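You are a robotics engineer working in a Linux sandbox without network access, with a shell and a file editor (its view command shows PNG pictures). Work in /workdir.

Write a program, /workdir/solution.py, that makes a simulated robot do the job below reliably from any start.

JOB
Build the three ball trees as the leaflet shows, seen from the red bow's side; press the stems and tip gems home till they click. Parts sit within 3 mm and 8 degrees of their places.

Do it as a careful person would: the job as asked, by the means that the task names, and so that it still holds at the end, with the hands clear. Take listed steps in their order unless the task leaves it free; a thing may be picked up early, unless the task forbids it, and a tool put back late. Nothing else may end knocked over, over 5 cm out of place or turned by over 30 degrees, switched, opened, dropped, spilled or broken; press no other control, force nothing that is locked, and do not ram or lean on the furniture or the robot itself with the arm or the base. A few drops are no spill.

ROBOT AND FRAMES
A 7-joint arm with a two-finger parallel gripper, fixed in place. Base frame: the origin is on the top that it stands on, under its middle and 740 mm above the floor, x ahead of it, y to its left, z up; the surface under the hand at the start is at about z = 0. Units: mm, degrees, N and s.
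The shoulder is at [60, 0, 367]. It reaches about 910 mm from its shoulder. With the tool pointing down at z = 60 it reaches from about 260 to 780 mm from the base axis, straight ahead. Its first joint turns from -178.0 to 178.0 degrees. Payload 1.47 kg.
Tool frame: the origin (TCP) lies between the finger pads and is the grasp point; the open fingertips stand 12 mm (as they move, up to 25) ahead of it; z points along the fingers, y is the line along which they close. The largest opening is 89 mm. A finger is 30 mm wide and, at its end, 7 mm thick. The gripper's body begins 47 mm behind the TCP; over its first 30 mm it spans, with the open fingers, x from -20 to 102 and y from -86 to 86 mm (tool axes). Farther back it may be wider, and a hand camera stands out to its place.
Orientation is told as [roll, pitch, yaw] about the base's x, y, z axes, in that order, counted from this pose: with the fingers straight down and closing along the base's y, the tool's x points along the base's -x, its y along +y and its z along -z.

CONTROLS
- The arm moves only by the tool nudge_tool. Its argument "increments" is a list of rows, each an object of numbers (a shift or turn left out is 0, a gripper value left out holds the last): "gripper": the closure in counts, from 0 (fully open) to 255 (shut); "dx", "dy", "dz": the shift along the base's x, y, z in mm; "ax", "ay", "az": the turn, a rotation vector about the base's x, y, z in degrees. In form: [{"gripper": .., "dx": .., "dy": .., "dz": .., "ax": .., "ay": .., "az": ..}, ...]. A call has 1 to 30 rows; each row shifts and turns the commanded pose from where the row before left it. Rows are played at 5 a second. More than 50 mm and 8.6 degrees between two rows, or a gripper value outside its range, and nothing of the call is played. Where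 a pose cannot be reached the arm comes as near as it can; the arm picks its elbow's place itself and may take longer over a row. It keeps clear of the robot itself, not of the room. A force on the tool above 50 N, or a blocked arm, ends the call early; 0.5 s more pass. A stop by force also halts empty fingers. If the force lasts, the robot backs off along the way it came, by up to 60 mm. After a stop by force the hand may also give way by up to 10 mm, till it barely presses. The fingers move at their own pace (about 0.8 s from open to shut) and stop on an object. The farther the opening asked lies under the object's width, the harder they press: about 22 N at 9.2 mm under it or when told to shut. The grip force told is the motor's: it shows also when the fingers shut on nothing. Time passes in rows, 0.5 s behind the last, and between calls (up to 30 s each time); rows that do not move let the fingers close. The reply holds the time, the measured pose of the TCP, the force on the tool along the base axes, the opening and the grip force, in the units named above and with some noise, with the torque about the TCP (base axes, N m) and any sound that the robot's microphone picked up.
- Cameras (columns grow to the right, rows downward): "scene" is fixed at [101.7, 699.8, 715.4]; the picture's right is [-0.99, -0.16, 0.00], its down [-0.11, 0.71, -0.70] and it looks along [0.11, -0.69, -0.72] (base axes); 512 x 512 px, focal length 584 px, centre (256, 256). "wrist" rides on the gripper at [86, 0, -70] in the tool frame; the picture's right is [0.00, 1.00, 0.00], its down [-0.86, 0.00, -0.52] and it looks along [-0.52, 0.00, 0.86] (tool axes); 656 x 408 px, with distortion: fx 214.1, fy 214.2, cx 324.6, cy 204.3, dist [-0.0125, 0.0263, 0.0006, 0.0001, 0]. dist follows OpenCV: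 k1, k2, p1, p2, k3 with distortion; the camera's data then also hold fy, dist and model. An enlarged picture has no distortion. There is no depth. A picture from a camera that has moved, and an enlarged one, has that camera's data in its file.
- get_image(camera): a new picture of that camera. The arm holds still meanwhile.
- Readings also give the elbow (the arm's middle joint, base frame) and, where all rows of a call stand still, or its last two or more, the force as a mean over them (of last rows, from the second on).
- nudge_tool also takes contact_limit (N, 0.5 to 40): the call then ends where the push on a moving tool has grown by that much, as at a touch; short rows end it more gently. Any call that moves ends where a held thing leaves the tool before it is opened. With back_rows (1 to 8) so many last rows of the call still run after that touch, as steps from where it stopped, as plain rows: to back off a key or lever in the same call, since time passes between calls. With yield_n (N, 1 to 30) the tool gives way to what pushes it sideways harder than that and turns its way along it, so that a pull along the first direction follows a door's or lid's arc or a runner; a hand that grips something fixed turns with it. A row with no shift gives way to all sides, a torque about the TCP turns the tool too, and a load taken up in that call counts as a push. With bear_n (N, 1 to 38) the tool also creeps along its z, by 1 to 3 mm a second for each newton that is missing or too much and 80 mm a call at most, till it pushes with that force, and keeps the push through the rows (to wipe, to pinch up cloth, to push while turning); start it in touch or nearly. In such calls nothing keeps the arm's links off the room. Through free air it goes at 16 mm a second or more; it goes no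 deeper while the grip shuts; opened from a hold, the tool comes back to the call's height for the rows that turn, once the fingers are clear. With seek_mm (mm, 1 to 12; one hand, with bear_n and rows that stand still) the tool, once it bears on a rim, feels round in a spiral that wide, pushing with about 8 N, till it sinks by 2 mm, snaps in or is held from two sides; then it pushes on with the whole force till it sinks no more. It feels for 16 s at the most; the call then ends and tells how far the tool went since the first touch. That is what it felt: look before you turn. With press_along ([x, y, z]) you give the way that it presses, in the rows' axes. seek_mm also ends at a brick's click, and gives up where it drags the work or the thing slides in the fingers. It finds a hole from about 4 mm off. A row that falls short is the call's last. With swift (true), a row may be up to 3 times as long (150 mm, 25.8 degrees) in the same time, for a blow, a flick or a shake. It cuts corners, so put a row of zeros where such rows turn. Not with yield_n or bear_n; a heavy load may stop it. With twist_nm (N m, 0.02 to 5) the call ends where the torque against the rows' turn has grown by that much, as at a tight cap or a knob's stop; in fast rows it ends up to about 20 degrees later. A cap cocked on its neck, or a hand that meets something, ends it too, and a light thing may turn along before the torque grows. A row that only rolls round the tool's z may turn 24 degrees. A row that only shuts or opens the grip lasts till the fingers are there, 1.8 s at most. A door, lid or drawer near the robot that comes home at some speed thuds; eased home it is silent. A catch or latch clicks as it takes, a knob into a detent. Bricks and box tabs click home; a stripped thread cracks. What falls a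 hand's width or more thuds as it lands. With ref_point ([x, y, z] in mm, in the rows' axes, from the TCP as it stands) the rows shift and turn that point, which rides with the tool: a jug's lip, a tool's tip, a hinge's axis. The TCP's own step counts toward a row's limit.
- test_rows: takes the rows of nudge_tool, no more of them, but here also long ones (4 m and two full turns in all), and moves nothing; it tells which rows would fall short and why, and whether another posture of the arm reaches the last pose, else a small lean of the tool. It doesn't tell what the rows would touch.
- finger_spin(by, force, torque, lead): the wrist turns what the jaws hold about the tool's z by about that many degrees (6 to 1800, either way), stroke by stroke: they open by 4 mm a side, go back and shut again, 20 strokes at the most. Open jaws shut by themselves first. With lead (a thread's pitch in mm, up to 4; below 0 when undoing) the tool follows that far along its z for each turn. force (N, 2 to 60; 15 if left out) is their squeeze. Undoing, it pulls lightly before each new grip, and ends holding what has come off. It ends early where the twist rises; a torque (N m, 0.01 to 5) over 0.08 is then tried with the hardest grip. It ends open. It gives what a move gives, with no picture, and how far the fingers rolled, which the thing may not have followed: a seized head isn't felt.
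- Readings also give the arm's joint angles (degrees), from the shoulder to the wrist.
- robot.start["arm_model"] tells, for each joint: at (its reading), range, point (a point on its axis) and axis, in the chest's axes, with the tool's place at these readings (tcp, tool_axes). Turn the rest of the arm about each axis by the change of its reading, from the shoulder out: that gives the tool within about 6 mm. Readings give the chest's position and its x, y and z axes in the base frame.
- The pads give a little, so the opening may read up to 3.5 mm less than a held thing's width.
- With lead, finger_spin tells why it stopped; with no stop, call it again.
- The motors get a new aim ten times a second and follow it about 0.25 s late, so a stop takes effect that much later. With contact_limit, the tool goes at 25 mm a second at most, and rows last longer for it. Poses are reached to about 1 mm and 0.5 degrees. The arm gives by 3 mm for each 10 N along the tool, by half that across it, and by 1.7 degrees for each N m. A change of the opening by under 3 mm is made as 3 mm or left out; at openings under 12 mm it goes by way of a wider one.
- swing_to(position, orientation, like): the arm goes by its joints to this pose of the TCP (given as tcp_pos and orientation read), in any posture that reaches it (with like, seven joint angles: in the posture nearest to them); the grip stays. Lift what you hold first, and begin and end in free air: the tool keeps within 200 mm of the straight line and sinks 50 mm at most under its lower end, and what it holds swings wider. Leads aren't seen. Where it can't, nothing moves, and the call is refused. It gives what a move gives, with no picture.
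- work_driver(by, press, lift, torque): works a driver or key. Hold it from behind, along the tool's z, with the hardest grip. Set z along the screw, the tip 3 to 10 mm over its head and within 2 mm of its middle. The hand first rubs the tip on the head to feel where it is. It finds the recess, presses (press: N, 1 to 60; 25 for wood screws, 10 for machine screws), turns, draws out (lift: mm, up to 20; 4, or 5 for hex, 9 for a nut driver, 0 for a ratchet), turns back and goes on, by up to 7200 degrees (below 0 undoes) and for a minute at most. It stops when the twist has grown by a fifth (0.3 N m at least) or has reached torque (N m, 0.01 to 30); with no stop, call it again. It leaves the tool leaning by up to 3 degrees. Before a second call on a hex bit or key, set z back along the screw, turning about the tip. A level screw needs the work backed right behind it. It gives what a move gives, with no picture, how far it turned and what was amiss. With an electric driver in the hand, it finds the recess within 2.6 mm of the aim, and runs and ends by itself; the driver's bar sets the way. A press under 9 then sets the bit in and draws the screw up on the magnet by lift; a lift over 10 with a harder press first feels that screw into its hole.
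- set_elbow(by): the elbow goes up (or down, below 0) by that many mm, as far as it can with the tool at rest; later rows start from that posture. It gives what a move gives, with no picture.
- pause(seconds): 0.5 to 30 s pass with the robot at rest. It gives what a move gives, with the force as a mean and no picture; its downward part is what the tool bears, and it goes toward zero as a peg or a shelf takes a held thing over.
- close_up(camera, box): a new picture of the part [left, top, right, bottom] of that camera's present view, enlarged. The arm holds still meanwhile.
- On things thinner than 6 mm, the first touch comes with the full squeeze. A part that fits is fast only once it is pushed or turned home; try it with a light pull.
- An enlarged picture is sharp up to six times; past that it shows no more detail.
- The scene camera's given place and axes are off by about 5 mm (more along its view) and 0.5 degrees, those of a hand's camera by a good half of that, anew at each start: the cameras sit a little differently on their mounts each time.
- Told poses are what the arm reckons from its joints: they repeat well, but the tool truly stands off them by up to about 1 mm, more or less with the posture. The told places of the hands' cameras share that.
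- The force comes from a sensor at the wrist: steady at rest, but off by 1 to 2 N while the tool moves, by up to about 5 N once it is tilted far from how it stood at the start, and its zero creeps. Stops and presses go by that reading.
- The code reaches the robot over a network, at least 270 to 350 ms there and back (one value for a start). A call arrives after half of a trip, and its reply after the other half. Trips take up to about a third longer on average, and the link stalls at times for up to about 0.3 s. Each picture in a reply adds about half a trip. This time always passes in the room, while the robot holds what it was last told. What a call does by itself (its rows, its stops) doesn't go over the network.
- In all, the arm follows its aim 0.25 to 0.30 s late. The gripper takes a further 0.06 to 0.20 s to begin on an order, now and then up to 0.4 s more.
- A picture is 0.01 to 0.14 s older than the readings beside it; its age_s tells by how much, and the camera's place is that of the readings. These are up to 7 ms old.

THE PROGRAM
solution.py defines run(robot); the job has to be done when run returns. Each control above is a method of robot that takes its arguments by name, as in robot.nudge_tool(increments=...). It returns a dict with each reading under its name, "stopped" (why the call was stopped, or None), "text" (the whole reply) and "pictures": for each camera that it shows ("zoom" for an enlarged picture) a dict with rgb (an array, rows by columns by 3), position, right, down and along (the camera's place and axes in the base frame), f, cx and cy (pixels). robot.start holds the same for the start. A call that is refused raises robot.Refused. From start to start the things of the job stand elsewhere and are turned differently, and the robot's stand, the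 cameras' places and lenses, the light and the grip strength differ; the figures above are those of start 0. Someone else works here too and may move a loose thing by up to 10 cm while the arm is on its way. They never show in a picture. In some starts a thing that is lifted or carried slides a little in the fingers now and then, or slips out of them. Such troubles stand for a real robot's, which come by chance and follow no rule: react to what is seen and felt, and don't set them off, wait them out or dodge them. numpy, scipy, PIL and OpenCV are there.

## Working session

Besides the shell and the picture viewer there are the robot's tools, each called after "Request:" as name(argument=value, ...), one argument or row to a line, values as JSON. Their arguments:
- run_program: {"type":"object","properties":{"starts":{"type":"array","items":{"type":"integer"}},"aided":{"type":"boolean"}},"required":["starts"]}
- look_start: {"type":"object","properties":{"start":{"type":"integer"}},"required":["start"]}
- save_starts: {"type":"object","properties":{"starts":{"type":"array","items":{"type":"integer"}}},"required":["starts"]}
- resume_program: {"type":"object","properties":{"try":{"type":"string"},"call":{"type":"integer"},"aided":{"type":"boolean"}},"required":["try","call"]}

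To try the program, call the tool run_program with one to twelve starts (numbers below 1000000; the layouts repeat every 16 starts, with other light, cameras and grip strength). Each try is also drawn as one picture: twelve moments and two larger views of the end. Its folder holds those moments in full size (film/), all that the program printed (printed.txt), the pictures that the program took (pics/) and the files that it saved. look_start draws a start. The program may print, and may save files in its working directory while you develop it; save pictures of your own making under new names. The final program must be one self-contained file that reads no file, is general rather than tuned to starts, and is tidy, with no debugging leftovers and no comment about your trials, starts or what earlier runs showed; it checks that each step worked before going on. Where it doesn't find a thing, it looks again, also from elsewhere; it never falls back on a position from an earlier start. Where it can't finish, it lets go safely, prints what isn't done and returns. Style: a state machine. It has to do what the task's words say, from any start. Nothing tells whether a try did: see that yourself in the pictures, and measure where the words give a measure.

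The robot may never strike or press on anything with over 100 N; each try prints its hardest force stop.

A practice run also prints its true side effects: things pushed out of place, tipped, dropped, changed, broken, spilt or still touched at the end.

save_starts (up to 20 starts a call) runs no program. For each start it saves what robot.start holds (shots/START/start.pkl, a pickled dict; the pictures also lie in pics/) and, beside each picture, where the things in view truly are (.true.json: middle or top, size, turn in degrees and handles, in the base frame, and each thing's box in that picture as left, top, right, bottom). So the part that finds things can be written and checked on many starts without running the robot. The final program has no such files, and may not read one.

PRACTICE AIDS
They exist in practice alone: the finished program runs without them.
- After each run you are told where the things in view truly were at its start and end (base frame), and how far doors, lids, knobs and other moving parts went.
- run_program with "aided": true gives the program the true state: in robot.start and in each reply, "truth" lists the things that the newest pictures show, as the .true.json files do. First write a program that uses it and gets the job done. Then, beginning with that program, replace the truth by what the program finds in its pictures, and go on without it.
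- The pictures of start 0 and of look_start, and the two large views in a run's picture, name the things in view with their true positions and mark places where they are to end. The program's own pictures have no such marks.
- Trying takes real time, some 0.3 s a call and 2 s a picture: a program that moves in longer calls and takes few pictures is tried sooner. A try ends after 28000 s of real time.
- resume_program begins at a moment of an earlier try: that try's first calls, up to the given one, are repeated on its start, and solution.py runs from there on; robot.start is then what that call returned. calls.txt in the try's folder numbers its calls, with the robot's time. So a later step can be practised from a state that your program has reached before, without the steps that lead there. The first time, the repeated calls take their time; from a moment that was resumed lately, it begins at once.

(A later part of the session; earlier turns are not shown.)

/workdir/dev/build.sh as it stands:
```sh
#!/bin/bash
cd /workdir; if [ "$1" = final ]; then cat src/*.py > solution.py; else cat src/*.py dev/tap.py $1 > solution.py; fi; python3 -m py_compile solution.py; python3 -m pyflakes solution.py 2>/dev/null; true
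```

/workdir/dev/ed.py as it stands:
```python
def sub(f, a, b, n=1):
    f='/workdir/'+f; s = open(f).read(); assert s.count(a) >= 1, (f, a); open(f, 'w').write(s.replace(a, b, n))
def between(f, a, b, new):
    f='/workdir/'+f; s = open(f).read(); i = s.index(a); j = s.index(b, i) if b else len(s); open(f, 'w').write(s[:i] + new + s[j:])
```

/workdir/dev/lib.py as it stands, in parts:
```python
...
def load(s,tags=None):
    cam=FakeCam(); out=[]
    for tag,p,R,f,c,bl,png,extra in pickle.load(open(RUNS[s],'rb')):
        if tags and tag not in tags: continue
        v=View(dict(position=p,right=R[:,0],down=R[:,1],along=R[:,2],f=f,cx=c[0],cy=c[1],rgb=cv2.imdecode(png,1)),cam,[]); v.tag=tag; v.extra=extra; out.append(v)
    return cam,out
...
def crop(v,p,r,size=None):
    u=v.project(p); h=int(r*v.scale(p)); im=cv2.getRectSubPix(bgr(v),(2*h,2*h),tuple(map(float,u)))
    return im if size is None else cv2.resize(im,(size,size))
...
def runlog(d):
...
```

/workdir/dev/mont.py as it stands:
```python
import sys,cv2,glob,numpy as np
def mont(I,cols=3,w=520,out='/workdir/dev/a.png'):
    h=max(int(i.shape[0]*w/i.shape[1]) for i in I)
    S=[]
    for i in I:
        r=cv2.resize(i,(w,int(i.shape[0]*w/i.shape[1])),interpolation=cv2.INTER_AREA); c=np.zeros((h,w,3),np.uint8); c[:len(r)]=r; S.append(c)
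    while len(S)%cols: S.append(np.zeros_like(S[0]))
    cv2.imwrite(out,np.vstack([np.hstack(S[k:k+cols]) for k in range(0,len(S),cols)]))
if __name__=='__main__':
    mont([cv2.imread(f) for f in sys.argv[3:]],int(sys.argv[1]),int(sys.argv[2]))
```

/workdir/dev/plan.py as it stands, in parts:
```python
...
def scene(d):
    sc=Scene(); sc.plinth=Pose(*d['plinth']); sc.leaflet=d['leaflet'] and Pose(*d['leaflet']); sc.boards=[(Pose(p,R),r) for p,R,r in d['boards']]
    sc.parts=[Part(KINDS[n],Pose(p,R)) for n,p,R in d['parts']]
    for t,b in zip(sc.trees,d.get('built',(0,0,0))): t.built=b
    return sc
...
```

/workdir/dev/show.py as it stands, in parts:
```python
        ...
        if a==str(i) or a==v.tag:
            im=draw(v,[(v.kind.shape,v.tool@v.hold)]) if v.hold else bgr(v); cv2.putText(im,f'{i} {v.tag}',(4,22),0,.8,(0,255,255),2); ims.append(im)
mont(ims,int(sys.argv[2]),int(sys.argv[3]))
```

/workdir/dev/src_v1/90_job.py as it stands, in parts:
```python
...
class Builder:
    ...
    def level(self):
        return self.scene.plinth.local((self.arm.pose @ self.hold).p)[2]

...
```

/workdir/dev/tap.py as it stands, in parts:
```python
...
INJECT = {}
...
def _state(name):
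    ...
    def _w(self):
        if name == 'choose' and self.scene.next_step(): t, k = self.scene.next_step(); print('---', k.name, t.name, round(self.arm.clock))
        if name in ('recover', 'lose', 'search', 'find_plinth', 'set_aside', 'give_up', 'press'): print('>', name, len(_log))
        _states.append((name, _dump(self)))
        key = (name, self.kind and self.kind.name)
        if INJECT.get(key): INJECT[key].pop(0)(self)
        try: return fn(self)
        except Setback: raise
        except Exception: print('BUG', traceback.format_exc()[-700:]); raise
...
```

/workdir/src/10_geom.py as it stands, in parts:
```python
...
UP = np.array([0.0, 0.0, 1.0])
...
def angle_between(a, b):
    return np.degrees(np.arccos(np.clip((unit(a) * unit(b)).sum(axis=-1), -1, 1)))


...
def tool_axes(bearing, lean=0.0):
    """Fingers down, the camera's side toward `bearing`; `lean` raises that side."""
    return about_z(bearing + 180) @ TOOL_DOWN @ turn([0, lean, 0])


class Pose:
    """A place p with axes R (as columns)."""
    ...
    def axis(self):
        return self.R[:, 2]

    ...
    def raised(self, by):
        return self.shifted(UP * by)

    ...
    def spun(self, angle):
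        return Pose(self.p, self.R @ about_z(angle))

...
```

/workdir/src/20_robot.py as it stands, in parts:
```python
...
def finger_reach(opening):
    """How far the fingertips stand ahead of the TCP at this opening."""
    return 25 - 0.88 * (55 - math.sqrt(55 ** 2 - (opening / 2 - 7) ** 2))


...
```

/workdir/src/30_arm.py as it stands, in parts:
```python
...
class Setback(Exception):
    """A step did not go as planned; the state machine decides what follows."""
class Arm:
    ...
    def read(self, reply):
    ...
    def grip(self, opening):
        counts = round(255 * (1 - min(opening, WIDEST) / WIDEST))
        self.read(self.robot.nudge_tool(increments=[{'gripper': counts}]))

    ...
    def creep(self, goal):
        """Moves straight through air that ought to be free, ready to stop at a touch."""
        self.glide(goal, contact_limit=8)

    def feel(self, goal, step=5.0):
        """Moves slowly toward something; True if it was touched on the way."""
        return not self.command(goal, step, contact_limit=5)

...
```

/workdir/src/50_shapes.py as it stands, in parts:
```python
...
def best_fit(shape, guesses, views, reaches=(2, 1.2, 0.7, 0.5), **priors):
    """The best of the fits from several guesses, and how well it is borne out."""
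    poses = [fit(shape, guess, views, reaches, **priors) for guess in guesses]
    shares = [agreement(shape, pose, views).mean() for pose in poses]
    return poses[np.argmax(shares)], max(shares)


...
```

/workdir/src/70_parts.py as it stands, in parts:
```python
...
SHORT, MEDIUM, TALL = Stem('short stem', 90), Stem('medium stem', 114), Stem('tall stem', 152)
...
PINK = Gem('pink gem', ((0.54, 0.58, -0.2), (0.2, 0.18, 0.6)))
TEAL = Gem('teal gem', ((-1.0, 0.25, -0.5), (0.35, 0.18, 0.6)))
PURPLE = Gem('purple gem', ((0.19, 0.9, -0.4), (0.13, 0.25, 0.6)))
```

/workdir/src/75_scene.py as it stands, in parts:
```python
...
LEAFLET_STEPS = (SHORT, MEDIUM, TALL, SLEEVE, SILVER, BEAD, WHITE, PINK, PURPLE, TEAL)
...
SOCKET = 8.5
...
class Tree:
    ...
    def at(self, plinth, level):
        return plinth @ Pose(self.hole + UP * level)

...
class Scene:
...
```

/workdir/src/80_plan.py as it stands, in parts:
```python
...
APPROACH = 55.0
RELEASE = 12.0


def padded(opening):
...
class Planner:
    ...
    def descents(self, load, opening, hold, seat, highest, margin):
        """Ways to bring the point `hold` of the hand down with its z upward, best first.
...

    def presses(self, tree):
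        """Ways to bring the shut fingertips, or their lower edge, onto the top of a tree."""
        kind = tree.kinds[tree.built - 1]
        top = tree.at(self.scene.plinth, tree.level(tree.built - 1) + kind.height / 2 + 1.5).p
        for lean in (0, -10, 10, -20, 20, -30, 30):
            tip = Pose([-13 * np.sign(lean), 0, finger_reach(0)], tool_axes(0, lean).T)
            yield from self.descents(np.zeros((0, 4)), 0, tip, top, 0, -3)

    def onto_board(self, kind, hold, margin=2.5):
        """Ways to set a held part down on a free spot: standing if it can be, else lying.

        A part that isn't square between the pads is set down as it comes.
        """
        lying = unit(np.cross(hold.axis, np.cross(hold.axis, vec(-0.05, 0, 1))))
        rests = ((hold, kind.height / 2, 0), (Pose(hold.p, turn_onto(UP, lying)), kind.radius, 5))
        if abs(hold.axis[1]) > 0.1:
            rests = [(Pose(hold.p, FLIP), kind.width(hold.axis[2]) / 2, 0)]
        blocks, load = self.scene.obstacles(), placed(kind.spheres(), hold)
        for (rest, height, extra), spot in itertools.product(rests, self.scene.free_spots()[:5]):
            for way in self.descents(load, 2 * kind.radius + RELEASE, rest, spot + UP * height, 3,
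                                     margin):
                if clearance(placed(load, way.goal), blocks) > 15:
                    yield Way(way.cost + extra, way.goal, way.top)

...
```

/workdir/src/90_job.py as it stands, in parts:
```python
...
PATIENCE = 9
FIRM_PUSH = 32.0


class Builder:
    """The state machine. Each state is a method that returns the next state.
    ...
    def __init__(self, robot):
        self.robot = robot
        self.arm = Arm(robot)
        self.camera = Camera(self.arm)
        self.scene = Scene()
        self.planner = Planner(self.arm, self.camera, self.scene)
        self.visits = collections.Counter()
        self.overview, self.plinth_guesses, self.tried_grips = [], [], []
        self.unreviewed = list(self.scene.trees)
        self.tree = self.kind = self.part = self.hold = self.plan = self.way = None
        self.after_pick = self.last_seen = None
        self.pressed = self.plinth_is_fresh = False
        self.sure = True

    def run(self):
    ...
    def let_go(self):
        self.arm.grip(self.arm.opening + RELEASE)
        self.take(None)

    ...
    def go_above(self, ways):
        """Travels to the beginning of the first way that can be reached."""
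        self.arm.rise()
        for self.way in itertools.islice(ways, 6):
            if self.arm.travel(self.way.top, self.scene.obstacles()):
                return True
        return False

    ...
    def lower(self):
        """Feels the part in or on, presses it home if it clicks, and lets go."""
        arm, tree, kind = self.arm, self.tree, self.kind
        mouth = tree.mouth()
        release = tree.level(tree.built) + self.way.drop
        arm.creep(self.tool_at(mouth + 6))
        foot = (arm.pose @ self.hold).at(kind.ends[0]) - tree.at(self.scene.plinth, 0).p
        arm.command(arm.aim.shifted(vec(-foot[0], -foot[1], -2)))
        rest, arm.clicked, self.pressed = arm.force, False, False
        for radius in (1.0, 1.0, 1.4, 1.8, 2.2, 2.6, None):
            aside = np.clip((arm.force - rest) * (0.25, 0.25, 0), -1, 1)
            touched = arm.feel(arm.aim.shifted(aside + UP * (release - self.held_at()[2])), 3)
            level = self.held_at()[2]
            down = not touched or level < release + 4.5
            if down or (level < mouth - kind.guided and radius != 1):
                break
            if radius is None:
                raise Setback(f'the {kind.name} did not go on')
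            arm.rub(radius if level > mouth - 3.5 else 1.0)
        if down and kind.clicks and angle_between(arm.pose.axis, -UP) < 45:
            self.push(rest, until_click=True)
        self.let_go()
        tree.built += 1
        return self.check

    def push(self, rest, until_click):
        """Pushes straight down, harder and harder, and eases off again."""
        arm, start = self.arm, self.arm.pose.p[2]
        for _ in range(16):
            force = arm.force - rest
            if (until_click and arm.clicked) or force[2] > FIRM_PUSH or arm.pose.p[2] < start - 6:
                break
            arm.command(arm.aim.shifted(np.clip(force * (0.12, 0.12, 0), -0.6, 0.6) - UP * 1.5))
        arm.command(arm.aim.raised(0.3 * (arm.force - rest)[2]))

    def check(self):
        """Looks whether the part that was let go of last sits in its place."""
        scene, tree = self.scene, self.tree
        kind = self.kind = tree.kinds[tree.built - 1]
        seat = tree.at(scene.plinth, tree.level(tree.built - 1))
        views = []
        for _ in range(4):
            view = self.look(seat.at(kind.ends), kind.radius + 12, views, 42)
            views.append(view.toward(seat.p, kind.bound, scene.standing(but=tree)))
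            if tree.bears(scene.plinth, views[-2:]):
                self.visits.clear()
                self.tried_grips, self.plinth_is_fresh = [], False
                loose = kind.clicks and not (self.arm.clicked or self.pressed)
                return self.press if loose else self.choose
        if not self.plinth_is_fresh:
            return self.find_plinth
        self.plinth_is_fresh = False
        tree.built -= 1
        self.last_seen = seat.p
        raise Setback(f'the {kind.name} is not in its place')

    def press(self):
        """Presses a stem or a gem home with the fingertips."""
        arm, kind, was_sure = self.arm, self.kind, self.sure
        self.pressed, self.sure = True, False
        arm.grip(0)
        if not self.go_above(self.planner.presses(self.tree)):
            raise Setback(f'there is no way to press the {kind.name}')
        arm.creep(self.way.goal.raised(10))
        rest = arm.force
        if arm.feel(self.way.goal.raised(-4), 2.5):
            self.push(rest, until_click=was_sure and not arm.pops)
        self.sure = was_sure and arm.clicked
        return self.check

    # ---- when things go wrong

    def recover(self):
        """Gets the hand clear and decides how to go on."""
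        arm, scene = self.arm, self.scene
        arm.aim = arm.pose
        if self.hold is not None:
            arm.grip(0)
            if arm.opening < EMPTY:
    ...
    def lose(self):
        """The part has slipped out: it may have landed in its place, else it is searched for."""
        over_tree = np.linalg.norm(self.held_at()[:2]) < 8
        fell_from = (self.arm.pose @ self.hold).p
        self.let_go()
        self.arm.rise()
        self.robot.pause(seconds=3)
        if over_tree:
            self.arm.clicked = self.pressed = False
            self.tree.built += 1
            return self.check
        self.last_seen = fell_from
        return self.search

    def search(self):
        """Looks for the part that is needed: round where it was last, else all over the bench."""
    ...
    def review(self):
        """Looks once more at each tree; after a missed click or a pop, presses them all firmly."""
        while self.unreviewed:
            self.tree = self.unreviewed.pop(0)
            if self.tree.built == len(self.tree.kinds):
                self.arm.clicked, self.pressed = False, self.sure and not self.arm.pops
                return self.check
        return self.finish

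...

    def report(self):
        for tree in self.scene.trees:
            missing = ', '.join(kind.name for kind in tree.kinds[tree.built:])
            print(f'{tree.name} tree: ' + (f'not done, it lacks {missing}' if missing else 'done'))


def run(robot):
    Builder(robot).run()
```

Request:
run_program(
  starts=[35,40,41,45,50,62],
)

```text
start 35: the program ran to its end; ended at 972 s after 535 calls; force stops 0; side effects: none; picture: runs/023_start35/film.png
truly, at the start (base frame, mm): tree plinth middle [323.0, 31.0, 23.0], turned 54.0 degrees; trunk sleeve middle [117.0, 493.0, 12.0], turned 87.0 degrees; drilled white ball middle [337.0, -286.0, 27.0], turned 78.0 degrees; trunk sleeve middle [279.0, 460.0, 20.0], turned -154.0 degrees; drilled silver ball middle [252.0, -176.0, 32.0], turned -67.0 degrees; spacer bead middle [458.0, -306.0, 15.0], turned -178.0 degrees; drilled white ball middle [234.0, -314.0, 27.0], turned 171.0 degrees; trunk sleeve middle [433.0, 491.0, 20.0], turned 163.0 degrees; drilled silver ball middle [395.0, -183.0, 32.0], turned 177.0 degrees; spacer bead middle [376.0, -365.0, 11.0], turned 63.0 degrees; short stem middle [233.0, 385.0, 53.0], turned -90.0 degrees; tip gem middle [186.0, 407.0, 21.0], turned -100.0 degrees; tall stem middle [318.0, 385.0, 84.0], turned -90.0 degrees; tip gem middle [325.0, 465.0, 21.0], turned 21.0 degrees; medium stem middle [403.0, 385.0, 65.0], turned -90.0 degrees; tip gem middle [381.0, 528.0, 21.0], turned 54.0 degrees
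truly, at the end (base frame, mm): tree plinth middle [323.0, 31.0, 23.0], turned 55.0 degrees; trunk sleeve middle [117.0, 493.0, 12.0], turned 87.0 degrees; drilled white ball middle [337.0, -286.0, 27.0], turned 78.0 degrees; trunk sleeve middle [277.0, 459.0, 20.0], turned -155.0 degrees; drilled silver ball middle [252.0, -176.0, 32.0], turned -67.0 degrees; spacer bead middle [458.0, -306.0, 15.0], turned -178.0 degrees; drilled white ball middle [234.0, -314.0, 27.0], turned 171.0 degrees; trunk sleeve middle [433.0, 491.0, 20.0], turned 163.0 degrees; drilled silver ball middle [395.0, -183.0, 32.0], turned 177.0 degrees; spacer bead middle [376.0, -365.0, 11.0], turned 63.0 degrees; short stem middle [273.0, -34.0, 67.0], turned -159.0 degrees; tip gem middle [273.0, -34.0, 119.0], turned 159.0 degrees; tall stem middle [321.0, 33.0, 98.0], turned -144.0 degrees; tip gem middle [321.0, 33.0, 179.0], turned 51.0 degrees; medium stem middle [368.0, 99.0, 79.0], turned -127.0 degrees; tip gem middle [368.0, 99.0, 142.0], turned 110.0 degrees
39 lines [2, 2, 2] real 567 cpu 52 MB 308

start 40: the program ran to its end; ended at 1279 s after 726 calls; force stops 0; side effects: tree tall gem on the floor; picture: runs/023_start40/film.png
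truly, at the start (base frame, mm): tree plinth middle [253.0, 165.0, 23.0], turned -97.0 degrees; trunk sleeve middle [12.0, 456.0, 12.0], turned 19.0 degrees; drilled white ball middle [247.0, -72.0, 19.0], turned 92.0 degrees; trunk sleeve middle [287.0, 522.0, 20.0], turned 88.0 degrees; drilled silver ball middle [183.0, -203.0, 32.0], turned -54.0 degrees; spacer bead middle [365.0, -249.0, 15.0], turned -173.0 degrees; drilled white ball middle [333.0, -53.0, 19.0], turned 82.0 degrees; trunk sleeve middle [326.0, 445.0, 20.0], turned 97.0 degrees; drilled silver ball middle [262.0, -281.0, 32.0], turned 34.0 degrees; spacer bead middle [326.0, -207.0, 15.0], turned 128.0 degrees; short stem middle [183.0, 485.0, 53.0], turned -90.0 degrees; tip gem middle [145.0, 606.0, 21.0], turned 88.0 degrees; tall stem middle [268.0, 485.0, 84.0], turned -90.0 degrees; tip gem middle [307.0, 582.0, 21.0], turned -10.0 degrees; medium stem middle [353.0, 485.0, 65.0], turned -90.0 degrees; tip gem middle [372.0, 626.0, 21.0], turned -73.0 degrees
truly, at the end (base frame, mm): tree plinth middle [254.0, 165.0, 23.0], turned -97.0 degrees; trunk sleeve middle [12.0, 456.0, 12.0], turned 19.0 degrees; drilled white ball middle [247.0, -72.0, 19.0], turned 92.0 degrees; trunk sleeve middle [287.0, 521.0, 20.0], turned 89.0 degrees; drilled silver ball middle [183.0, -203.0, 32.0], turned -54.0 degrees; spacer bead middle [365.0, -249.0, 15.0], turned -173.0 degrees; drilled white ball middle [333.0, -53.0, 19.0], turned 82.0 degrees; trunk sleeve middle [327.0, 410.0, 12.0], turned -180.0 degrees; drilled silver ball middle [262.0, -281.0, 32.0], turned 34.0 degrees; spacer bead middle [326.0, -207.0, 15.0], turned 128.0 degrees; short stem middle [266.0, 246.0, 67.0], turned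 -116.0 degrees; tip gem middle [266.0, 246.0, 117.0], turned 103.0 degrees; tall stem middle [257.0, 164.0, 98.0], turned 152.0 degrees; medium stem middle [247.0, 83.0, 79.0], turned -114.0 degrees; tip gem middle [247.0, 83.0, 142.0], turned 165.0 degrees; leaflet middle [491.0, 198.0, 133.0], turned -90.0 degrees
54 lines [2, 1, 2] real 746 cpu 106 MB 336

start 41: the program ran to its end; ended at 1195 s after 600 calls; force stops 0; side effects: none; picture: runs/023_start41/film.png
truly, at the start (base frame, mm): tree plinth middle [278.0, 131.0, 23.0], turned 119.0 degrees; trunk sleeve middle [107.0, 449.0, 12.0], turned -91.0 degrees; drilled white ball middle [247.0, -225.0, 27.0], turned 86.0 degrees; trunk sleeve middle [159.0, 589.0, 20.0], turned -45.0 degrees; drilled silver ball middle [179.0, -198.0, 32.0], turned -83.0 degrees; spacer bead middle [250.0, -160.0, 15.0], turned 91.0 degrees; drilled white ball middle [167.0, -308.0, 27.0], turned 5.0 degrees; trunk sleeve middle [214.0, 400.0, 20.0], turned -63.0 degrees; drilled silver ball middle [298.0, -333.0, 32.0], turned -71.0 degrees; spacer bead middle [324.0, -241.0, 15.0], turned -4.0 degrees; short stem middle [183.0, 435.0, 53.0], turned -90.0 degrees; tip gem middle [120.0, 506.0, 14.0], turned 97.0 degrees; tall stem middle [268.0, 435.0, 84.0], turned -90.0 degrees; tip gem middle [200.0, 543.0, 21.0], turned -5.0 degrees; medium stem middle [353.0, 435.0, 65.0], turned -90.0 degrees; tip gem middle [274.0, 580.0, 21.0], turned -173.0 degrees
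truly, at the end (base frame, mm): tree plinth middle [278.0, 131.0, 23.0], turned 119.0 degrees; trunk sleeve middle [107.0, 449.0, 12.0], turned -91.0 degrees; drilled white ball middle [247.0, -225.0, 27.0], turned 86.0 degrees; trunk sleeve middle [159.0, 589.0, 20.0], turned -45.0 degrees; drilled silver ball middle [179.0, -198.0, 32.0], turned -83.0 degrees; spacer bead middle [250.0, -160.0, 15.0], turned 91.0 degrees; drilled white ball middle [167.0, -308.0, 27.0], turned 5.0 degrees; trunk sleeve middle [215.0, 398.0, 20.0], turned -63.0 degrees; drilled silver ball middle [276.0, -344.0, 32.0], turned -72.0 degrees; spacer bead middle [324.0, -241.0, 15.0], turned -4.0 degrees; tip gem middle [315.0, 58.0, 117.0], turned -133.0 degrees; tall stem middle [275.0, 129.0, 98.0], turned -114.0 degrees; tip gem middle [275.0, 129.0, 179.0], turned 93.0 degrees; medium stem middle [236.0, 201.0, 79.0], turned -99.0 degrees; tip gem middle [236.0, 201.0, 142.0], turned 37.0 degrees; stem board middle [268.0, 490.0, 18.0], turned -90.0 degrees
60 lines [2, 2, 2] real 655 cpu 82 MB 326

start 45: the program ran to its end; ended at 983 s after 509 calls; force stops 0; side effects: none; picture: runs/023_start45/film.png
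truly, at the start (base frame, mm): tree plinth middle [296.0, 137.0, 23.0], turned 91.0 degrees; trunk sleeve middle [217.0, 572.0, 20.0], turned 4.0 degrees; drilled white ball middle [309.0, -86.0, 27.0], turned 38.0 degrees; trunk sleeve middle [396.0, 442.0, 20.0], turned -136.0 degrees; drilled silver ball middle [222.0, -276.0, 32.0], turned 83.0 degrees; spacer bead middle [313.0, -288.0, 11.0], turned -149.0 degrees; drilled white ball middle [426.0, -269.0, 27.0], turned -34.0 degrees; trunk sleeve middle [178.0, 424.0, 12.0], turned -52.0 degrees; drilled silver ball middle [318.0, -205.0, 32.0], turned -90.0 degrees; spacer bead middle [399.0, -171.0, 15.0], turned 151.0 degrees; short stem middle [233.0, 485.0, 53.0], turned -90.0 degrees; tip gem middle [44.0, 473.0, 13.0], turned 86.0 degrees; tall stem middle [318.0, 485.0, 84.0], turned -90.0 degrees; tip gem middle [319.0, 527.0, 21.0], turned 113.0 degrees; medium stem middle [403.0, 485.0, 65.0], turned -90.0 degrees; tip gem middle [365.0, 514.0, 21.0], turned -19.0 degrees
truly, at the end (base frame, mm): tree plinth middle [297.0, 137.0, 23.0], turned 91.0 degrees; trunk sleeve middle [217.0, 572.0, 20.0], turned 4.0 degrees; drilled white ball middle [309.0, -86.0, 27.0], turned 38.0 degrees; trunk sleeve middle [411.0, 414.0, 12.0], turned -176.0 degrees; drilled silver ball middle [222.0, -276.0, 32.0], turned 83.0 degrees; spacer bead middle [313.0, -288.0, 11.0], turned -149.0 degrees; drilled white ball middle [426.0, -269.0, 27.0], turned -34.0 degrees; trunk sleeve middle [178.0, 424.0, 12.0], turned -52.0 degrees; drilled silver ball middle [318.0, -205.0, 32.0], turned -90.0 degrees; spacer bead middle [399.0, -171.0, 15.0], turned 151.0 degrees; short stem middle [295.0, 55.0, 67.0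], turned -147.0 degrees; tip gem middle [295.0, 55.0, 117.0], turned 43.0 degrees; tall stem middle [294.0, 137.0, 98.0], turned -114.0 degrees; tip gem middle [294.0, 137.0, 179.0], turned -29.0 degrees; medium stem middle [292.0, 219.0, 79.0], turned -97.0 degrees; tip gem middle [292.0, 219.0, 142.0], turned -151.0 degrees
44 lines [2, 2, 2] real 554 cpu 67 MB 314

start 50: the program ran to its end; ended at 1253 s after 615 calls; force stops 0; side effects: none; picture: runs/023_start50/film.png
truly, at the start (base frame, mm): tree plinth middle [300.0, 148.0, 23.0], turned -105.0 degrees; trunk sleeve middle [213.0, 577.0, 20.0], turned -132.0 degrees; drilled white ball middle [318.0, -170.0, 27.0], turned -90.0 degrees; trunk sleeve middle [360.0, 571.0, 20.0], turned 69.0 degrees; drilled silver ball middle [202.0, 17.0, 26.0], turned -53.0 degrees; spacer bead middle [345.0, -108.0, 7.0], turned -32.0 degrees; drilled white ball middle [277.0, -241.0, 27.0], turned -117.0 degrees; trunk sleeve middle [403.0, 495.0, 20.0], turned -90.0 degrees; drilled silver ball middle [272.0, -473.0, 26.0], turned 46.0 degrees; spacer bead middle [407.0, -328.0, 15.0], turned -178.0 degrees; short stem middle [233.0, 435.0, 53.0], turned -90.0 degrees; tip gem middle [192.0, 450.0, 21.0], turned -171.0 degrees; tall stem middle [318.0, 435.0, 84.0], turned -90.0 degrees; tip gem middle [271.0, 364.0, 12.0], turned -3.0 degrees; medium stem middle [403.0, 435.0, 65.0], turned -90.0 degrees; tip gem middle [337.0, 394.0, 21.0], turned 30.0 degrees
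truly, at the end (base frame, mm): tree plinth middle [300.0, 148.0, 23.0], turned -105.0 degrees; trunk sleeve middle [187.0, 582.0, 20.0], turned -141.0 degrees; drilled white ball middle [318.0, -170.0, 27.0], turned -90.0 degrees; trunk sleeve middle [360.0, 571.0, 20.0], turned 69.0 degrees; drilled silver ball middle [202.0, 17.0, 26.0], turned -57.0 degrees; spacer bead middle [345.0, -108.0, 7.0], turned -32.0 degrees; drilled white ball middle [277.0, -241.0, 27.0], turned -117.0 degrees; trunk sleeve middle [403.0, 495.0, 20.0], turned -90.0 degrees; drilled silver ball middle [272.0, -473.0, 26.0], turned 46.0 degrees; spacer bead middle [407.0, -328.0, 15.0], turned -178.0 degrees; short stem middle [324.0, 226.0, 67.0], turned -116.0 degrees; tip gem middle [324.0, 226.0, 117.0], turned 125.0 degrees; tall stem middle [303.0, 147.0, 98.0], turned -114.0 degrees; tip gem middle [303.0, 147.0, 179.0], turned 6.0 degrees; medium stem middle [282.0, 68.0, 79.0], turned -129.0 degrees; tip gem middle [282.0, 68.0, 142.0], turned -168.0 degrees
67 lines [2, 2, 2] real 857 cpu 100 MB 306

start 62: the program ran to its end; ended at 884 s after 456 calls; force stops 0; side effects: none; picture: runs/023_start62/film.png
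truly, at the start (base frame, mm): tree plinth middle [312.0, 149.0, 23.0], turned 128.0 degrees; trunk sleeve middle [74.0, 553.0, 12.0], turned -13.0 degrees; drilled white ball middle [412.0, -258.0, 27.0], turned 28.0 degrees; trunk sleeve middle [408.0, 619.0, 12.0], turned -177.0 degrees; drilled silver ball middle [238.0, -163.0, 32.0], turned -88.0 degrees; spacer bead middle [344.0, -259.0, 15.0], turned -25.0 degrees; drilled white ball middle [197.0, -286.0, 27.0], turned -60.0 degrees; trunk sleeve middle [347.0, 604.0, 16.0], turned -84.0 degrees; drilled silver ball middle [303.0, -420.0, 24.0], turned -123.0 degrees; spacer bead middle [379.0, -139.0, 15.0], turned 176.0 degrees; short stem middle [233.0, 435.0, 53.0], turned -90.0 degrees; tip gem middle [204.0, 532.0, 21.0], turned 141.0 degrees; tall stem middle [318.0, 435.0, 84.0], turned -90.0 degrees; tip gem middle [244.0, 393.0, 21.0], turned 96.0 degrees; medium stem middle [403.0, 435.0, 65.0], turned -90.0 degrees; tip gem middle [368.0, 512.0, 21.0], turned 121.0 degrees
truly, at the end (base frame, mm): tree plinth middle [312.0, 149.0, 23.0], turned 128.0 degrees; trunk sleeve middle [74.0, 553.0, 12.0], turned -13.0 degrees; drilled white ball middle [412.0, -258.0, 27.0], turned 28.0 degrees; trunk sleeve middle [408.0, 619.0, 12.0], turned -177.0 degrees; drilled silver ball middle [238.0, -163.0, 32.0], turned -88.0 degrees; spacer bead middle [344.0, -259.0, 15.0], turned -25.0 degrees; drilled white ball middle [197.0, -286.0, 27.0], turned -60.0 degrees; trunk sleeve middle [349.0, 603.0, 15.0], turned -82.0 degrees; drilled silver ball middle [303.0, -420.0, 24.0], turned -123.0 degrees; spacer bead middle [379.0, -139.0, 15.0], turned 176.0 degrees; short stem middle [360.0, 82.0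, 67.0], turned -147.0 degrees; tip gem middle [360.0, 82.0, 117.0], turned 74.0 degrees; tall stem middle [309.0, 147.0, 98.0], turned -112.0 degrees; tip gem middle [309.0, 147.0, 179.0], turned 97.0 degrees; medium stem middle [259.0, 212.0, 79.0], turned -97.0 degrees; tip gem middle [259.0, 212.0, 142.0], turned 172.0 degrees
36 lines [2, 2, 2] real 486 cpu 48 MB 313
```

```bash
cd /workdir; awk '/--- purple/{exit} {print}' runs/023_start35/full.txt | tail -42 | cut -c1-130; echo ...; tail -48 runs/023_start35/full.txt | cut -c1-130
```

```text
    [43 search]
    [44 search]
    [45 search]
  stock pink gem [array([264., 161.,  15.])]
--- pink gem left 318
    [46 inspect]
    [47 inspect]
  located [262.48 164.15  12.18] 128.0 0.65 0.17
  plan (5.6, array([11. , -0. , 20.8]), 90, 'slant', 39, 40)
    [48 pick]
  fit pick [ 0.1   0.41 -0.  ] 0.75
  way True (1.3, 0.0)
    [49 hover]
  hold [ 1.41 -0.1   1.05] [ 0.38 -0.3  -0.09] 0.81 24.4
    [50 hover]
  fit hover [0.96 0.52 0.  ] 0.65
    [51 aim]
  hold [ 0.23  0.19 -0.11] [ 0.31 -0.04  0.05] 0.81 24.4
  fit sight [ 0.73  0.99 -0.  ] 0.77
  sight True [-80.94  -0.19   0.  ]
    low [] -6.4 [ 0.4  0.1 -0.4] False True
    low [] -4.3 [ 0.2  0.  -0.4] False True
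    low ['feel'] 6.2 [0.2 0.2 1. ] True False
    [52 check]
  fit bears [-0.71 -0.49  2.  ] 0.67
> press 53
  way True (4.8, 0.0)
    low [] None [ 0.6  0.  -0.2] False False
    low ['feel'] None [ 1.3 -0.4  1.2] True False
    low ['push'] None [0.  0.2 4.5] False False
    low ['push'] None [-0.2  0.1  7.5] False False
    low ['push'] None [-0.2  0.   9.5] False False
    low ['push'] None [ 0.2 -1.  11.9] False False
    low ['push'] None [ 0.4 -0.4 13.8] False False
    low ['push'] None [-1.4 -0.4 19.6] False False
    low ['push'] None [-0.8  0.3 22. ] False False
    low ['push'] None [-2.1 -0.2 27.6] False False
    low ['push'] None [-2.7  0.  30.3] False False
    low ['push'] None [-2.6  0.4 32.1] False False
    low ['push'] None [ 0.5 -0.7 11.5] False False
    [53 check]
  fit bears [-0.96 -0.49  1.91] 0.68
...
    low ['push'] None [-2.6  1.2 32.8] False False
    low ['push'] None [ 1.3  0.1 11.1] False False
    [114 check]
  fit bears [-0.59 -0.92  2.01] 0.68
    [115 check]
  fit bears [-0.32 -0.75  0.24] 0.81
> press 116
  way True (3.3, 0.0)
    low [] None [1.2 0.1 0.2] False False
    low ['feel'] None [0.8 0.1 0.7] True False
    low ['push'] None [ 0.1 -0.3  2.6] False False
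    low ['push'] None [-1.5 -1.   7.2] False False
    low ['push'] None [-1.3 -1.2  9.3] False False
    low ['push'] None [-2.3 -0.6 13.2] False False
    low ['push'] None [-2.9 -0.1 15.6] False False
    low ['push'] None [-3.6 -1.6 19.6] False False
    low ['push'] None [-3.6 -1.2 21.5] False False
    low ['push'] None [-4.   0.2 25.1] False False
    low ['push'] None [-2.7 -0.2 26. ] False False
    low ['push'] None [-3.5 -0.6 30.5] False False
    low ['push'] None [-3.6  0.5 32.1] False False
    low ['push'] None [-4.6 -0.4 36.3] False False
    low ['push'] None [ 6.2  1.  10.5] False False
    [116 check]
  fit bears [-0.17 -0.78  0.2 ] 0.81
    [117 check]
  fit bears [0.28 1.1  0.85] 0.75
> press 118
  way True (2.4, 0.0)
    low [] None [ 0.9 -0.2  0. ] False False
    low ['feel'] None [0.7 0.  0.6] True False
    low ['push'] None [0.1 0.3 2.6] False False
    low ['push'] None [-0.2 -0.7  6.7] False False
    low ['push'] None [-1.   0.   8.9] False False
    low ['push'] None [-1.6 -0.7 13. ] False False
    low ['push'] None [-2.3 -1.3 15.5] False False
    low ['push'] None [-3.3 -1.2 19.4] False False
    low ['push'] None [-2.3 -1.3 20.7] False False
    low ['push'] None [-3.  -1.9 25. ] False False
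    low ['push'] None [-3.4 -1.7 27.2] False False
    low ['push'] None [-4.  -1.3 30.8] False False
    low ['push'] None [-3.5 -1.7 32.7] False False
    low ['push'] None [ 1.   0.2 13.4] False False
    [118 check]
  fit bears [0.46 1.03 0.96] 0.74
left tree: done
middle tree: done
right tree: done
```

```bash
cd /workdir/dev && cat > /tmp/h.py <<'E'
import sys; sys.path.insert(0,'/workdir/dev')
from lib import *
ims=[]
V=runlog('023_start35')
for i in (51,52,53,113,114,116):
    v=V[i]; name,built,hole=v.e['tree']; tree=[t for t in Scene().trees if t.name==name][0]
    seat=v.plinth@Pose(hole+UP*(tree.top-SOCKET+13))
    if v.tag=='check':
        P,s=best_fit(PINK.shape,[seat.spun(a) for a in PINK.spins],[v],(3,2,1.2,.7,.5),spread=(2,2,2,8,8,20)); print(i,P.p-seat.p,P.axis,s)
    else: P=v.tool@v.hold
    im=crop(v,P.p,26,400); cv2.putText(im,f'{i} {v.tag}',(4,22),0,.55,(0,255,255),2); ims.append(im)
mont(ims,3,400)
E
python /tmp/h.py; grep -h -B4 -A14 '^> press' ../runs/02[23]_*/full.txt | grep -c True$; python - <<'E'
import glob,re
for f in sorted(glob.glob('/workdir/runs/0[12][123679]_*/full.txt')):
    L=open(f).read().split('\n'); kind=None; slant=None
    for i,l in enumerate(L):
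        if l.startswith('---'): kind=l[4:14]
        if l.startswith('  plan ('): plan=re.search(r"\]\), (-?\d+),",l)[1]
        if l.startswith('> press'):
            j=i+1; P=[]
            while j<len(L) and not L[j].startswith('  fit'):
                if "'push'" in L[j]: P.append((float(re.search(r'(-?[\d.]+) *\]',L[j].split('None')[1])[1]),L[j].endswith('True')))
                j+=1
            prev=[x for x in L[:i] if "low ['feel']" in x and 'None' not in x][-1].split()[2]
            c=[k for k,(a,b) in enumerate(P) if b]
            print(f.split('/')[-2],kind,plan,'depth',prev,'click after' if c else 'NOCLICK',P[c[0]-1][0] if c else max(P,default=0),L[i-1].strip()[9:] if 'fit' in L[i-1] else '')
E
```

```text
52 [-0.72 -0.49  2.  ] [ 0. -0.  1.] 0.6686303754256069
53 [-0.96 -0.49  1.92] [-0.  0.  1.] 0.682049500925461
113 [-0.54 -0.98  1.9 ] [0. 0. 1.] 0.7088376507074341
114 [-0.59 -0.91  2.  ] [-0. -0.  1.] 0.6751813959550538
116 [-0.18 -0.78  0.19] [0. 0. 1.] 0.8108143867110623
56
016_start2 teal gem m 90 depth 6.2 NOCLICK 0  [-0.89 -0.37  1.83] 0.86
022_start1600 purple gem 90 depth 5.8 click after 13.2  [-0.22  0.04  2.4 ] 0.67
022_start1606 teal gem m 80 depth 6.9 click after 14.6  [ 0.13 -1.5   1.43] 0.8
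022_start1611 purple gem 100 depth 6.1 click after 14.1  [0.21 0.28 2.26] 0.72
022_start1615 teal gem m 90 depth 7.1 click after 14.6  [-1.25  0.63  1.63] 0.78
023_start35 pink gem l 90 depth 6.2 NOCLICK (32.1, False)  [-0.71 -0.49  2.  ] 0.67
023_start35 purple gem 100 depth 6.2 click after 12.6  [0.53 0.6  1.95] 0.81
023_start35 teal gem m 90 depth 6.8 click after 14.1  [ 0.17 -0.43  1.32] 0.81
023_start35 teal gem m 90 depth 6.8 NOCLICK (32.8, False)  [-0.56 -0.98  1.87] 0.71
023_start35 teal gem m 90 depth 6.8 NOCLICK (36.3, False)  [-0.32 -0.75  0.24] 0.81
023_start35 teal gem m 90 depth 6.8 NOCLICK (32.7, False)  [0.28 1.1  0.85] 0.75
023_start40 purple gem 70 depth 4.6 click after 11.0  [-0.49  0.09  2.65] 0.62
023_start41 pink gem l 90 depth 6.4 click after 14.7  [-0.42  0.03  2.41] 0.7
023_start41 purple gem 90 depth 6.4 click after 12.8  [ 0.27 -0.41  2.23] 0.76
023_start41 teal gem m 90 depth 6.9 click after 13.8  [-0.84 -0.8   2.09] 0.8
023_start45 pink gem l 90 depth 6.4 click after 13.4  [-0.09 -0.28  2.12] 0.74
023_start45 teal gem m 90 depth 7.1 click after 11.8  [-0.64  0.21  1.87] 0.8
023_start50 pink gem l 90 depth 6.0 click after 12.8  [-0.1   0.39  1.94] 0.71
023_start50 purple gem 90 depth 6.6 click after 13.3  [ 0.43 -0.26  2.17] 0.74
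023_start50 teal gem m 80 depth 7.2 click after 14.2  [0.02 0.34 1.33] 0.8
023_start62 pink gem l 90 depth 7.1 click after 13.4  [ 0.28 -0.17  1.91] 0.71
```

View /workdir/dev/a.png

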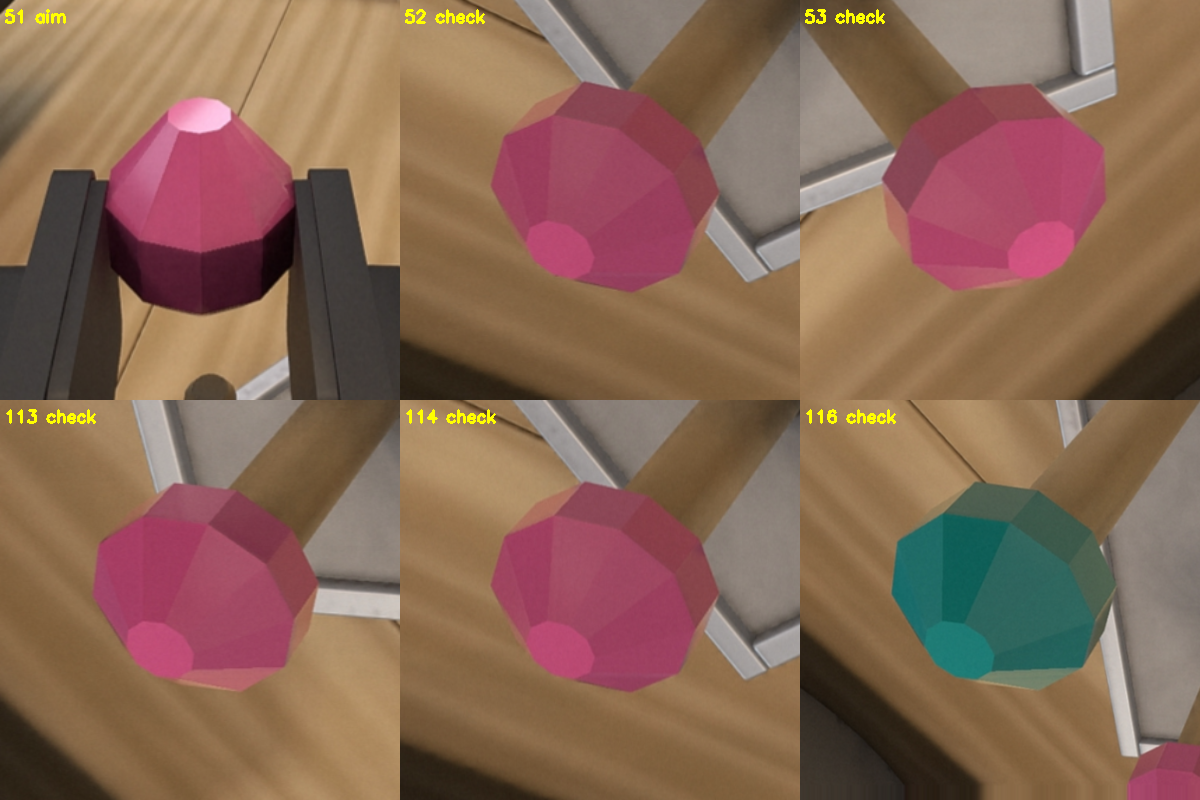

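```bash
cd /workdir/dev && python - <<'E'
from plan import *
for r in ('023_start35','023_start41'):
  S=pickle.load(open(f'/workdir/runs/{r}/states.pkl','rb'))
  for (n,d),(n2,e) in zip(S,S[1:]):
    if n=='press':
        P=Pose(*e['pose']); sc=scene(e); t=[t for t in sc.trees if t.name==e['tree']][0]; top=t.at(sc.plinth,t.top-SOCKET+26).p
        tip=P.at((0,0,25)); print(r,e['tree'],'tip-top',tip-top,'slant',angle_between(P.axis,-UP).round(),'open',e['opening'],'x in plinth',sc.plinth.R.T@P.R[:,0],'q',e['q'].round())
E
grep -n "" ../runs/023_start35/calls.txt | sed -n '135,175p' | cut -d: -f2 | tr '\n' ';'
```

```text
023_start35 left tip-top [-9.86  3.34  2.4 ] slant 9.0 open 0.0 x in plinth [ 0.35 -0.92 -0.16] q [-10. -26.   1. 172.   2.  44.   4.]
023_start35 right tip-top [-0.25 -1.37 -0.63] slant 1.0 open 0.0 x in plinth [ 0.8  -0.61  0.01] q [ 18. -13.   0. 158.   0.  34.   0.]
023_start35 middle tip-top [ 0.89 -0.11 -1.23] slant 1.0 open 0.0 x in plinth [ 0.93 -0.38  0.01] q [  8. -34.  -1. 167.  -1.  46. -25.]
023_start35 left tip-top [-10.23   0.07   2.29] slant 9.0 open 0.0 x in plinth [ 0.58 -0.8  -0.16] q [ -7. -26.  -2. 172.  -3.  43.  -6.]
023_start35 middle tip-top [ 1.17  0.03 -1.13] slant 1.0 open 0.0 x in plinth [ 0.93 -0.37  0.01] q [  8. -34.  -1. 167.  -0.  46. -25.]
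023_start35 right tip-top [ 0.84 -0.89 -0.53] slant 1.0 open 0.0 x in plinth [ 0.8  -0.6   0.01] q [ 17. -12.   1. 158.   0.  34.  -0.]
023_start41 left tip-top [ 1.12 -0.04 -0.86] slant 0.0 open 0.0 x in plinth [-0.19 -0.98  0.  ] q [ 12. -20.   0. 170.  -0.  30.  -4.]
023_start41 right tip-top [ 0.41  1.08 -0.97] slant 0.0 open 0.0 x in plinth [ 0.32 -0.95  0.  ] q [ 48. -24.   1. 168.   1.  36.   1.]
023_start41 middle tip-top [ 0.84  1.2  -1.57] slant 0.0 open 0.0 x in plinth [-0.44 -0.9   0.01] q [ 30. -36.   1. 168.   1.  48.  28.]
135 238.9 s nudge_tool;136 240.7 s nudge_tool;137 242.7 s nudge_tool;138 245.3 s nudge_tool;139 246.8 s nudge_tool;140 248.3 s nudge_tool;141 249.4 s nudge_tool;142 250.8 s nudge_tool;143 254.7 s pause;144 256.9 s swing_to;145 257.2 s close_up;146 260.4 s swing_to;147 260.7 s close_up;148 265.7 s swing_to;149 266.1 s close_up;150 268.0 s swing_to;151 268.4 s close_up;152 270.6 s swing_to;153 271.0 s close_up;154 274.7 s nudge_tool;155 279.2 s swing_to;156 286.0 s nudge_tool;157 286.3 s close_up;158 289.8 s nudge_tool;159 291.2 s nudge_tool;160 293.2 s nudge_tool;161 295.1 s nudge_tool;162 296.5 s nudge_tool;163 298.0 s nudge_tool;164 299.4 s nudge_tool;165 300.5 s nudge_tool;166 301.9 s nudge_tool;167 305.8 s pause;168 309.2 s swing_to;169 309.6 s close_up;170 313.9 s swing_to;171 314.2 s close_up;172 317.7 s swing_to;173 318.0 s close_up;174 321.0 s swing_to;175 321.3 s close_up;
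```

```bash
cd /workdir/dev && python - <<'E'
from ed import *
P='src/80_plan.py'
between(P,"    def presses(self","    def onto_board",'''    def presses(self, tree, edge):
        """Ways to bring the shut fingertips onto the top of a tree.

        Where the hand has to lean, it bears on the top's middle with its lower
        edge, which is taken to lie `edge` mm from its axis.
        """
        kind = tree.kinds[tree.built - 1]
        top = tree.at(self.scene.plinth, tree.level(tree.built - 1) + kind.height / 2 + 1.5).p
        for lean in PRESS_LEANS:
            tip = Pose([-edge * np.sign(lean), 0, finger_reach(0)], tool_axes(0, lean).T)
            yield from self.descents(np.zeros((0, 4)), 0, tip, top, 0, -3)

''')
sub(P,"RELEASE = 12.0\n","RELEASE = 12.0\nPRESS_LEANS = (0, -10, 10, -20, 20, -30, 30)\n")
J='src/90_job.py'
sub(J,"FIRM_PUSH = 32.0\n","FIRM_PUSH = 32.0\nPRESS_EDGES = (15.5, 18, 13)\n")
sub(J,'''        self.pressed = self.plinth_is_fresh = False
        self.sure = True
''','''        self.plinth_is_fresh = False
        self.edges_to_press, self.unclicked = [], []
''')
sub(J,"rest, arm.clicked, self.pressed = arm.force, False, False","rest, arm.clicked = arm.force, False")
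sub(J,'''            self.push(rest, until_click=True)
        self.let_go()
        tree.built += 1
        return self.check
''','''            self.push(rest)
        self.let_go()
        return self.count_in()

    def count_in(self):
        self.tree.built += 1
        self.edges_to_press = list(PRESS_EDGES)
        return self.check
''')
sub(J,'''    def push(self, rest, until_click):
        """Pushes straight down, harder and harder, and eases off again."""''','''    def push(self, rest):
        """Pushes straight down, harder and harder until it clicks, and eases off again."""''')
sub(J,"if (until_click and arm.clicked) or force[2]","if arm.clicked or force[2]")
sub(J,'''                loose = kind.clicks and not (self.arm.clicked or self.pressed)
                return self.press if loose else self.choose
''','''                return self.press if kind.clicks and not self.arm.clicked else self.choose
''')
between(J,"    def press(self):","    # ---- when things go wrong",'''    def press(self):
        """Presses a stem or a gem home with the fingertips."""
        arm, kind = self.arm, self.kind
        if not self.edges_to_press:
            return self.choose
        arm.grip(0)
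        if not self.go_above(self.planner.presses(self.tree, self.edges_to_press.pop(0))):
            raise Setback(f'there is no way to press the {kind.name}')
        arm.creep(self.way.goal.raised(10))
        rest = arm.force
        if arm.feel(self.way.goal.raised(-4), 2.5):
            self.push(rest)
        return self.check

''')
sub(J,'''            self.arm.clicked = self.pressed = False
            self.tree.built += 1
            return self.check
''','''            self.arm.clicked = False
            return self.count_in()
''')
E
grep -n "pressed\|sure\|pops\|unclicked" ../src/*.py; grep -l "HEARD.*pop" ../runs/*/full.txt; grep -B12 -A6 "HEARD.*pop" ../runs/017_start6/full.txt | cut -c1-120
```

```text
../src/30_arm.py:20:        self.clicked, self.pops = False, 0
../src/30_arm.py:32:        self.pops += 'pop' in heard
../src/90_job.py:34:        self.edges_to_press, self.unclicked = [], []
../src/90_job.py:107:        """Measures the plinth, the side of its bow, and the camera's true place."""
../src/90_job.py:268:        """Measures how the part sits in the fingers, from guesses with their handicaps."""
../src/90_job.py:429:        """Measures the plinth anew; it is loose and may have been moved."""
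../src/90_job.py:472:                self.arm.clicked, self.pressed = False, self.sure and not self.arm.pops
../runs/017_start6/full.txt
  hold [-0.08  0.02 -0.11] [ 0.62  0.01 -0.11] 0.8 24.8
  fit sight [-0.07  0.17 -0.  ] 0.76
  sight True [-0.8   0.58  0.  ]
    low [] -6.2 [-0.4 -0.1  0.1] False 5
    low [] -4.4 [-0.4 -0.1  0. ] False 5
    low ['feel'] 7.1 [-0.4 -0.3  1.6] True 5
    low ['push_home'] 7.3 [-0.5  0.   6.5] False 5
    low ['push_home'] 7.4 [-0.9 -0.1  9.2] False 5
    low ['push_home'] 7.4 [-1.4 -0.2 12.2] False 5
    low ['push_home'] 7.4 [-2.1 -0.3 17.3] False 5
    low ['push_home'] 7.4 [-0.7  0.5 19.9] False 5
    low ['push_home'] 8.1 [-0.9  0.6 22.6] False 6
HEARD pop
    low ['push_home'] 7.1 [-0.6 -0.1  6.7] False 6
    [106 check]
  fit bears [-0.14 -0.72  1.44] 0.8
    [107 check]
  fit bears [0.01 0.11 0.97] 0.69
    [108 check]
```

```bash
cd /workdir/dev && python - <<'E'
from ed import *
J='src/90_job.py'
sub(J,"        self.edges_to_press, self.unclicked = [], []\n","        self.edges_to_press, self.clicked_home = [], set()\n")
sub(J,'''        self.tree.built += 1
        self.edges_to_press = list(PRESS_EDGES)
''','''        self.tree.built += 1
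        self.clicked_home.discard(self.kind)
        self.edges_to_press = list(PRESS_EDGES)
''')
sub(J,"return self.press if kind.clicks and not self.arm.clicked else self.choose","return self.press if kind.clicks else self.choose")
sub(J,'''        """Presses a stem or a gem home with the fingertips."""
        arm, kind = self.arm, self.kind
        if not self.edges_to_press:
''','''        """Presses a stem or a gem home with the fingertips, unless it has clicked."""
        arm, kind = self.arm, self.kind
        if arm.clicked:
            self.clicked_home.add(kind)
        if arm.clicked or not self.edges_to_press:
''')
sub(J,'''"""Looks once more at each tree; after a missed click or a pop, presses them all firmly."""''','''"""Looks once more at each tree, and presses it if anything was heard to pop loose."""''')
sub(J,'''                self.arm.clicked, self.pressed = False, self.sure and not self.arm.pops
''','''                self.arm.clicked = False
                self.edges_to_press = list(PRESS_EDGES[:1]) if self.arm.popped else []
''')
between(J,"    def report(self):","\n\ndef run",'''    def report(self):
        for tree in self.scene.trees:
            faults = [f'the {kind.name} has not clicked' for kind in tree.kinds[:tree.built]
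                      if kind.clicks and kind not in self.clicked_home]
            faults += [f'the {kind.name} is not on' for kind in tree.kinds[tree.built:]]
            print(f'{tree.name} tree:', '; '.join(faults) or 'done')
''')
A='src/30_arm.py'
sub(A,"self.clicked, self.pops = False, 0","self.clicked = self.popped = False")
sub(A,"self.pops += 'pop' in heard","self.popped |= 'pop' in heard")
sub('dev/tap.py',"'give_up', 'press'): print","'give_up') or name == 'press' and not self.arm.clicked and self.edges_to_press: print")
E
cat > inj_press.py <<'E'

# dev: stems and gems only, all pressed with leaning fingertips
LEAFLET_TREES = ((SHORT, PINK), (TALL, TEAL), (MEDIUM, PURPLE))
_push = Builder.push
Builder.push = lambda self, rest: _push(self, rest) if self.hold is None else None
import random
def _lean(b):
    global PRESS_LEANS
    PRESS_LEANS = random.choice(((-10, 10, 0), (10, -10, 0), (20, -20, 0), (-20, 20, 0))); print('LEAN', b.kind.name, PRESS_LEANS[0])
for _k in LEAFLET_STEPS: INJECT[('lower', _k.name)] = [_lean]
E
cd .. && dev/build.sh dev/inj_press.py
```

```text
(no output)
```

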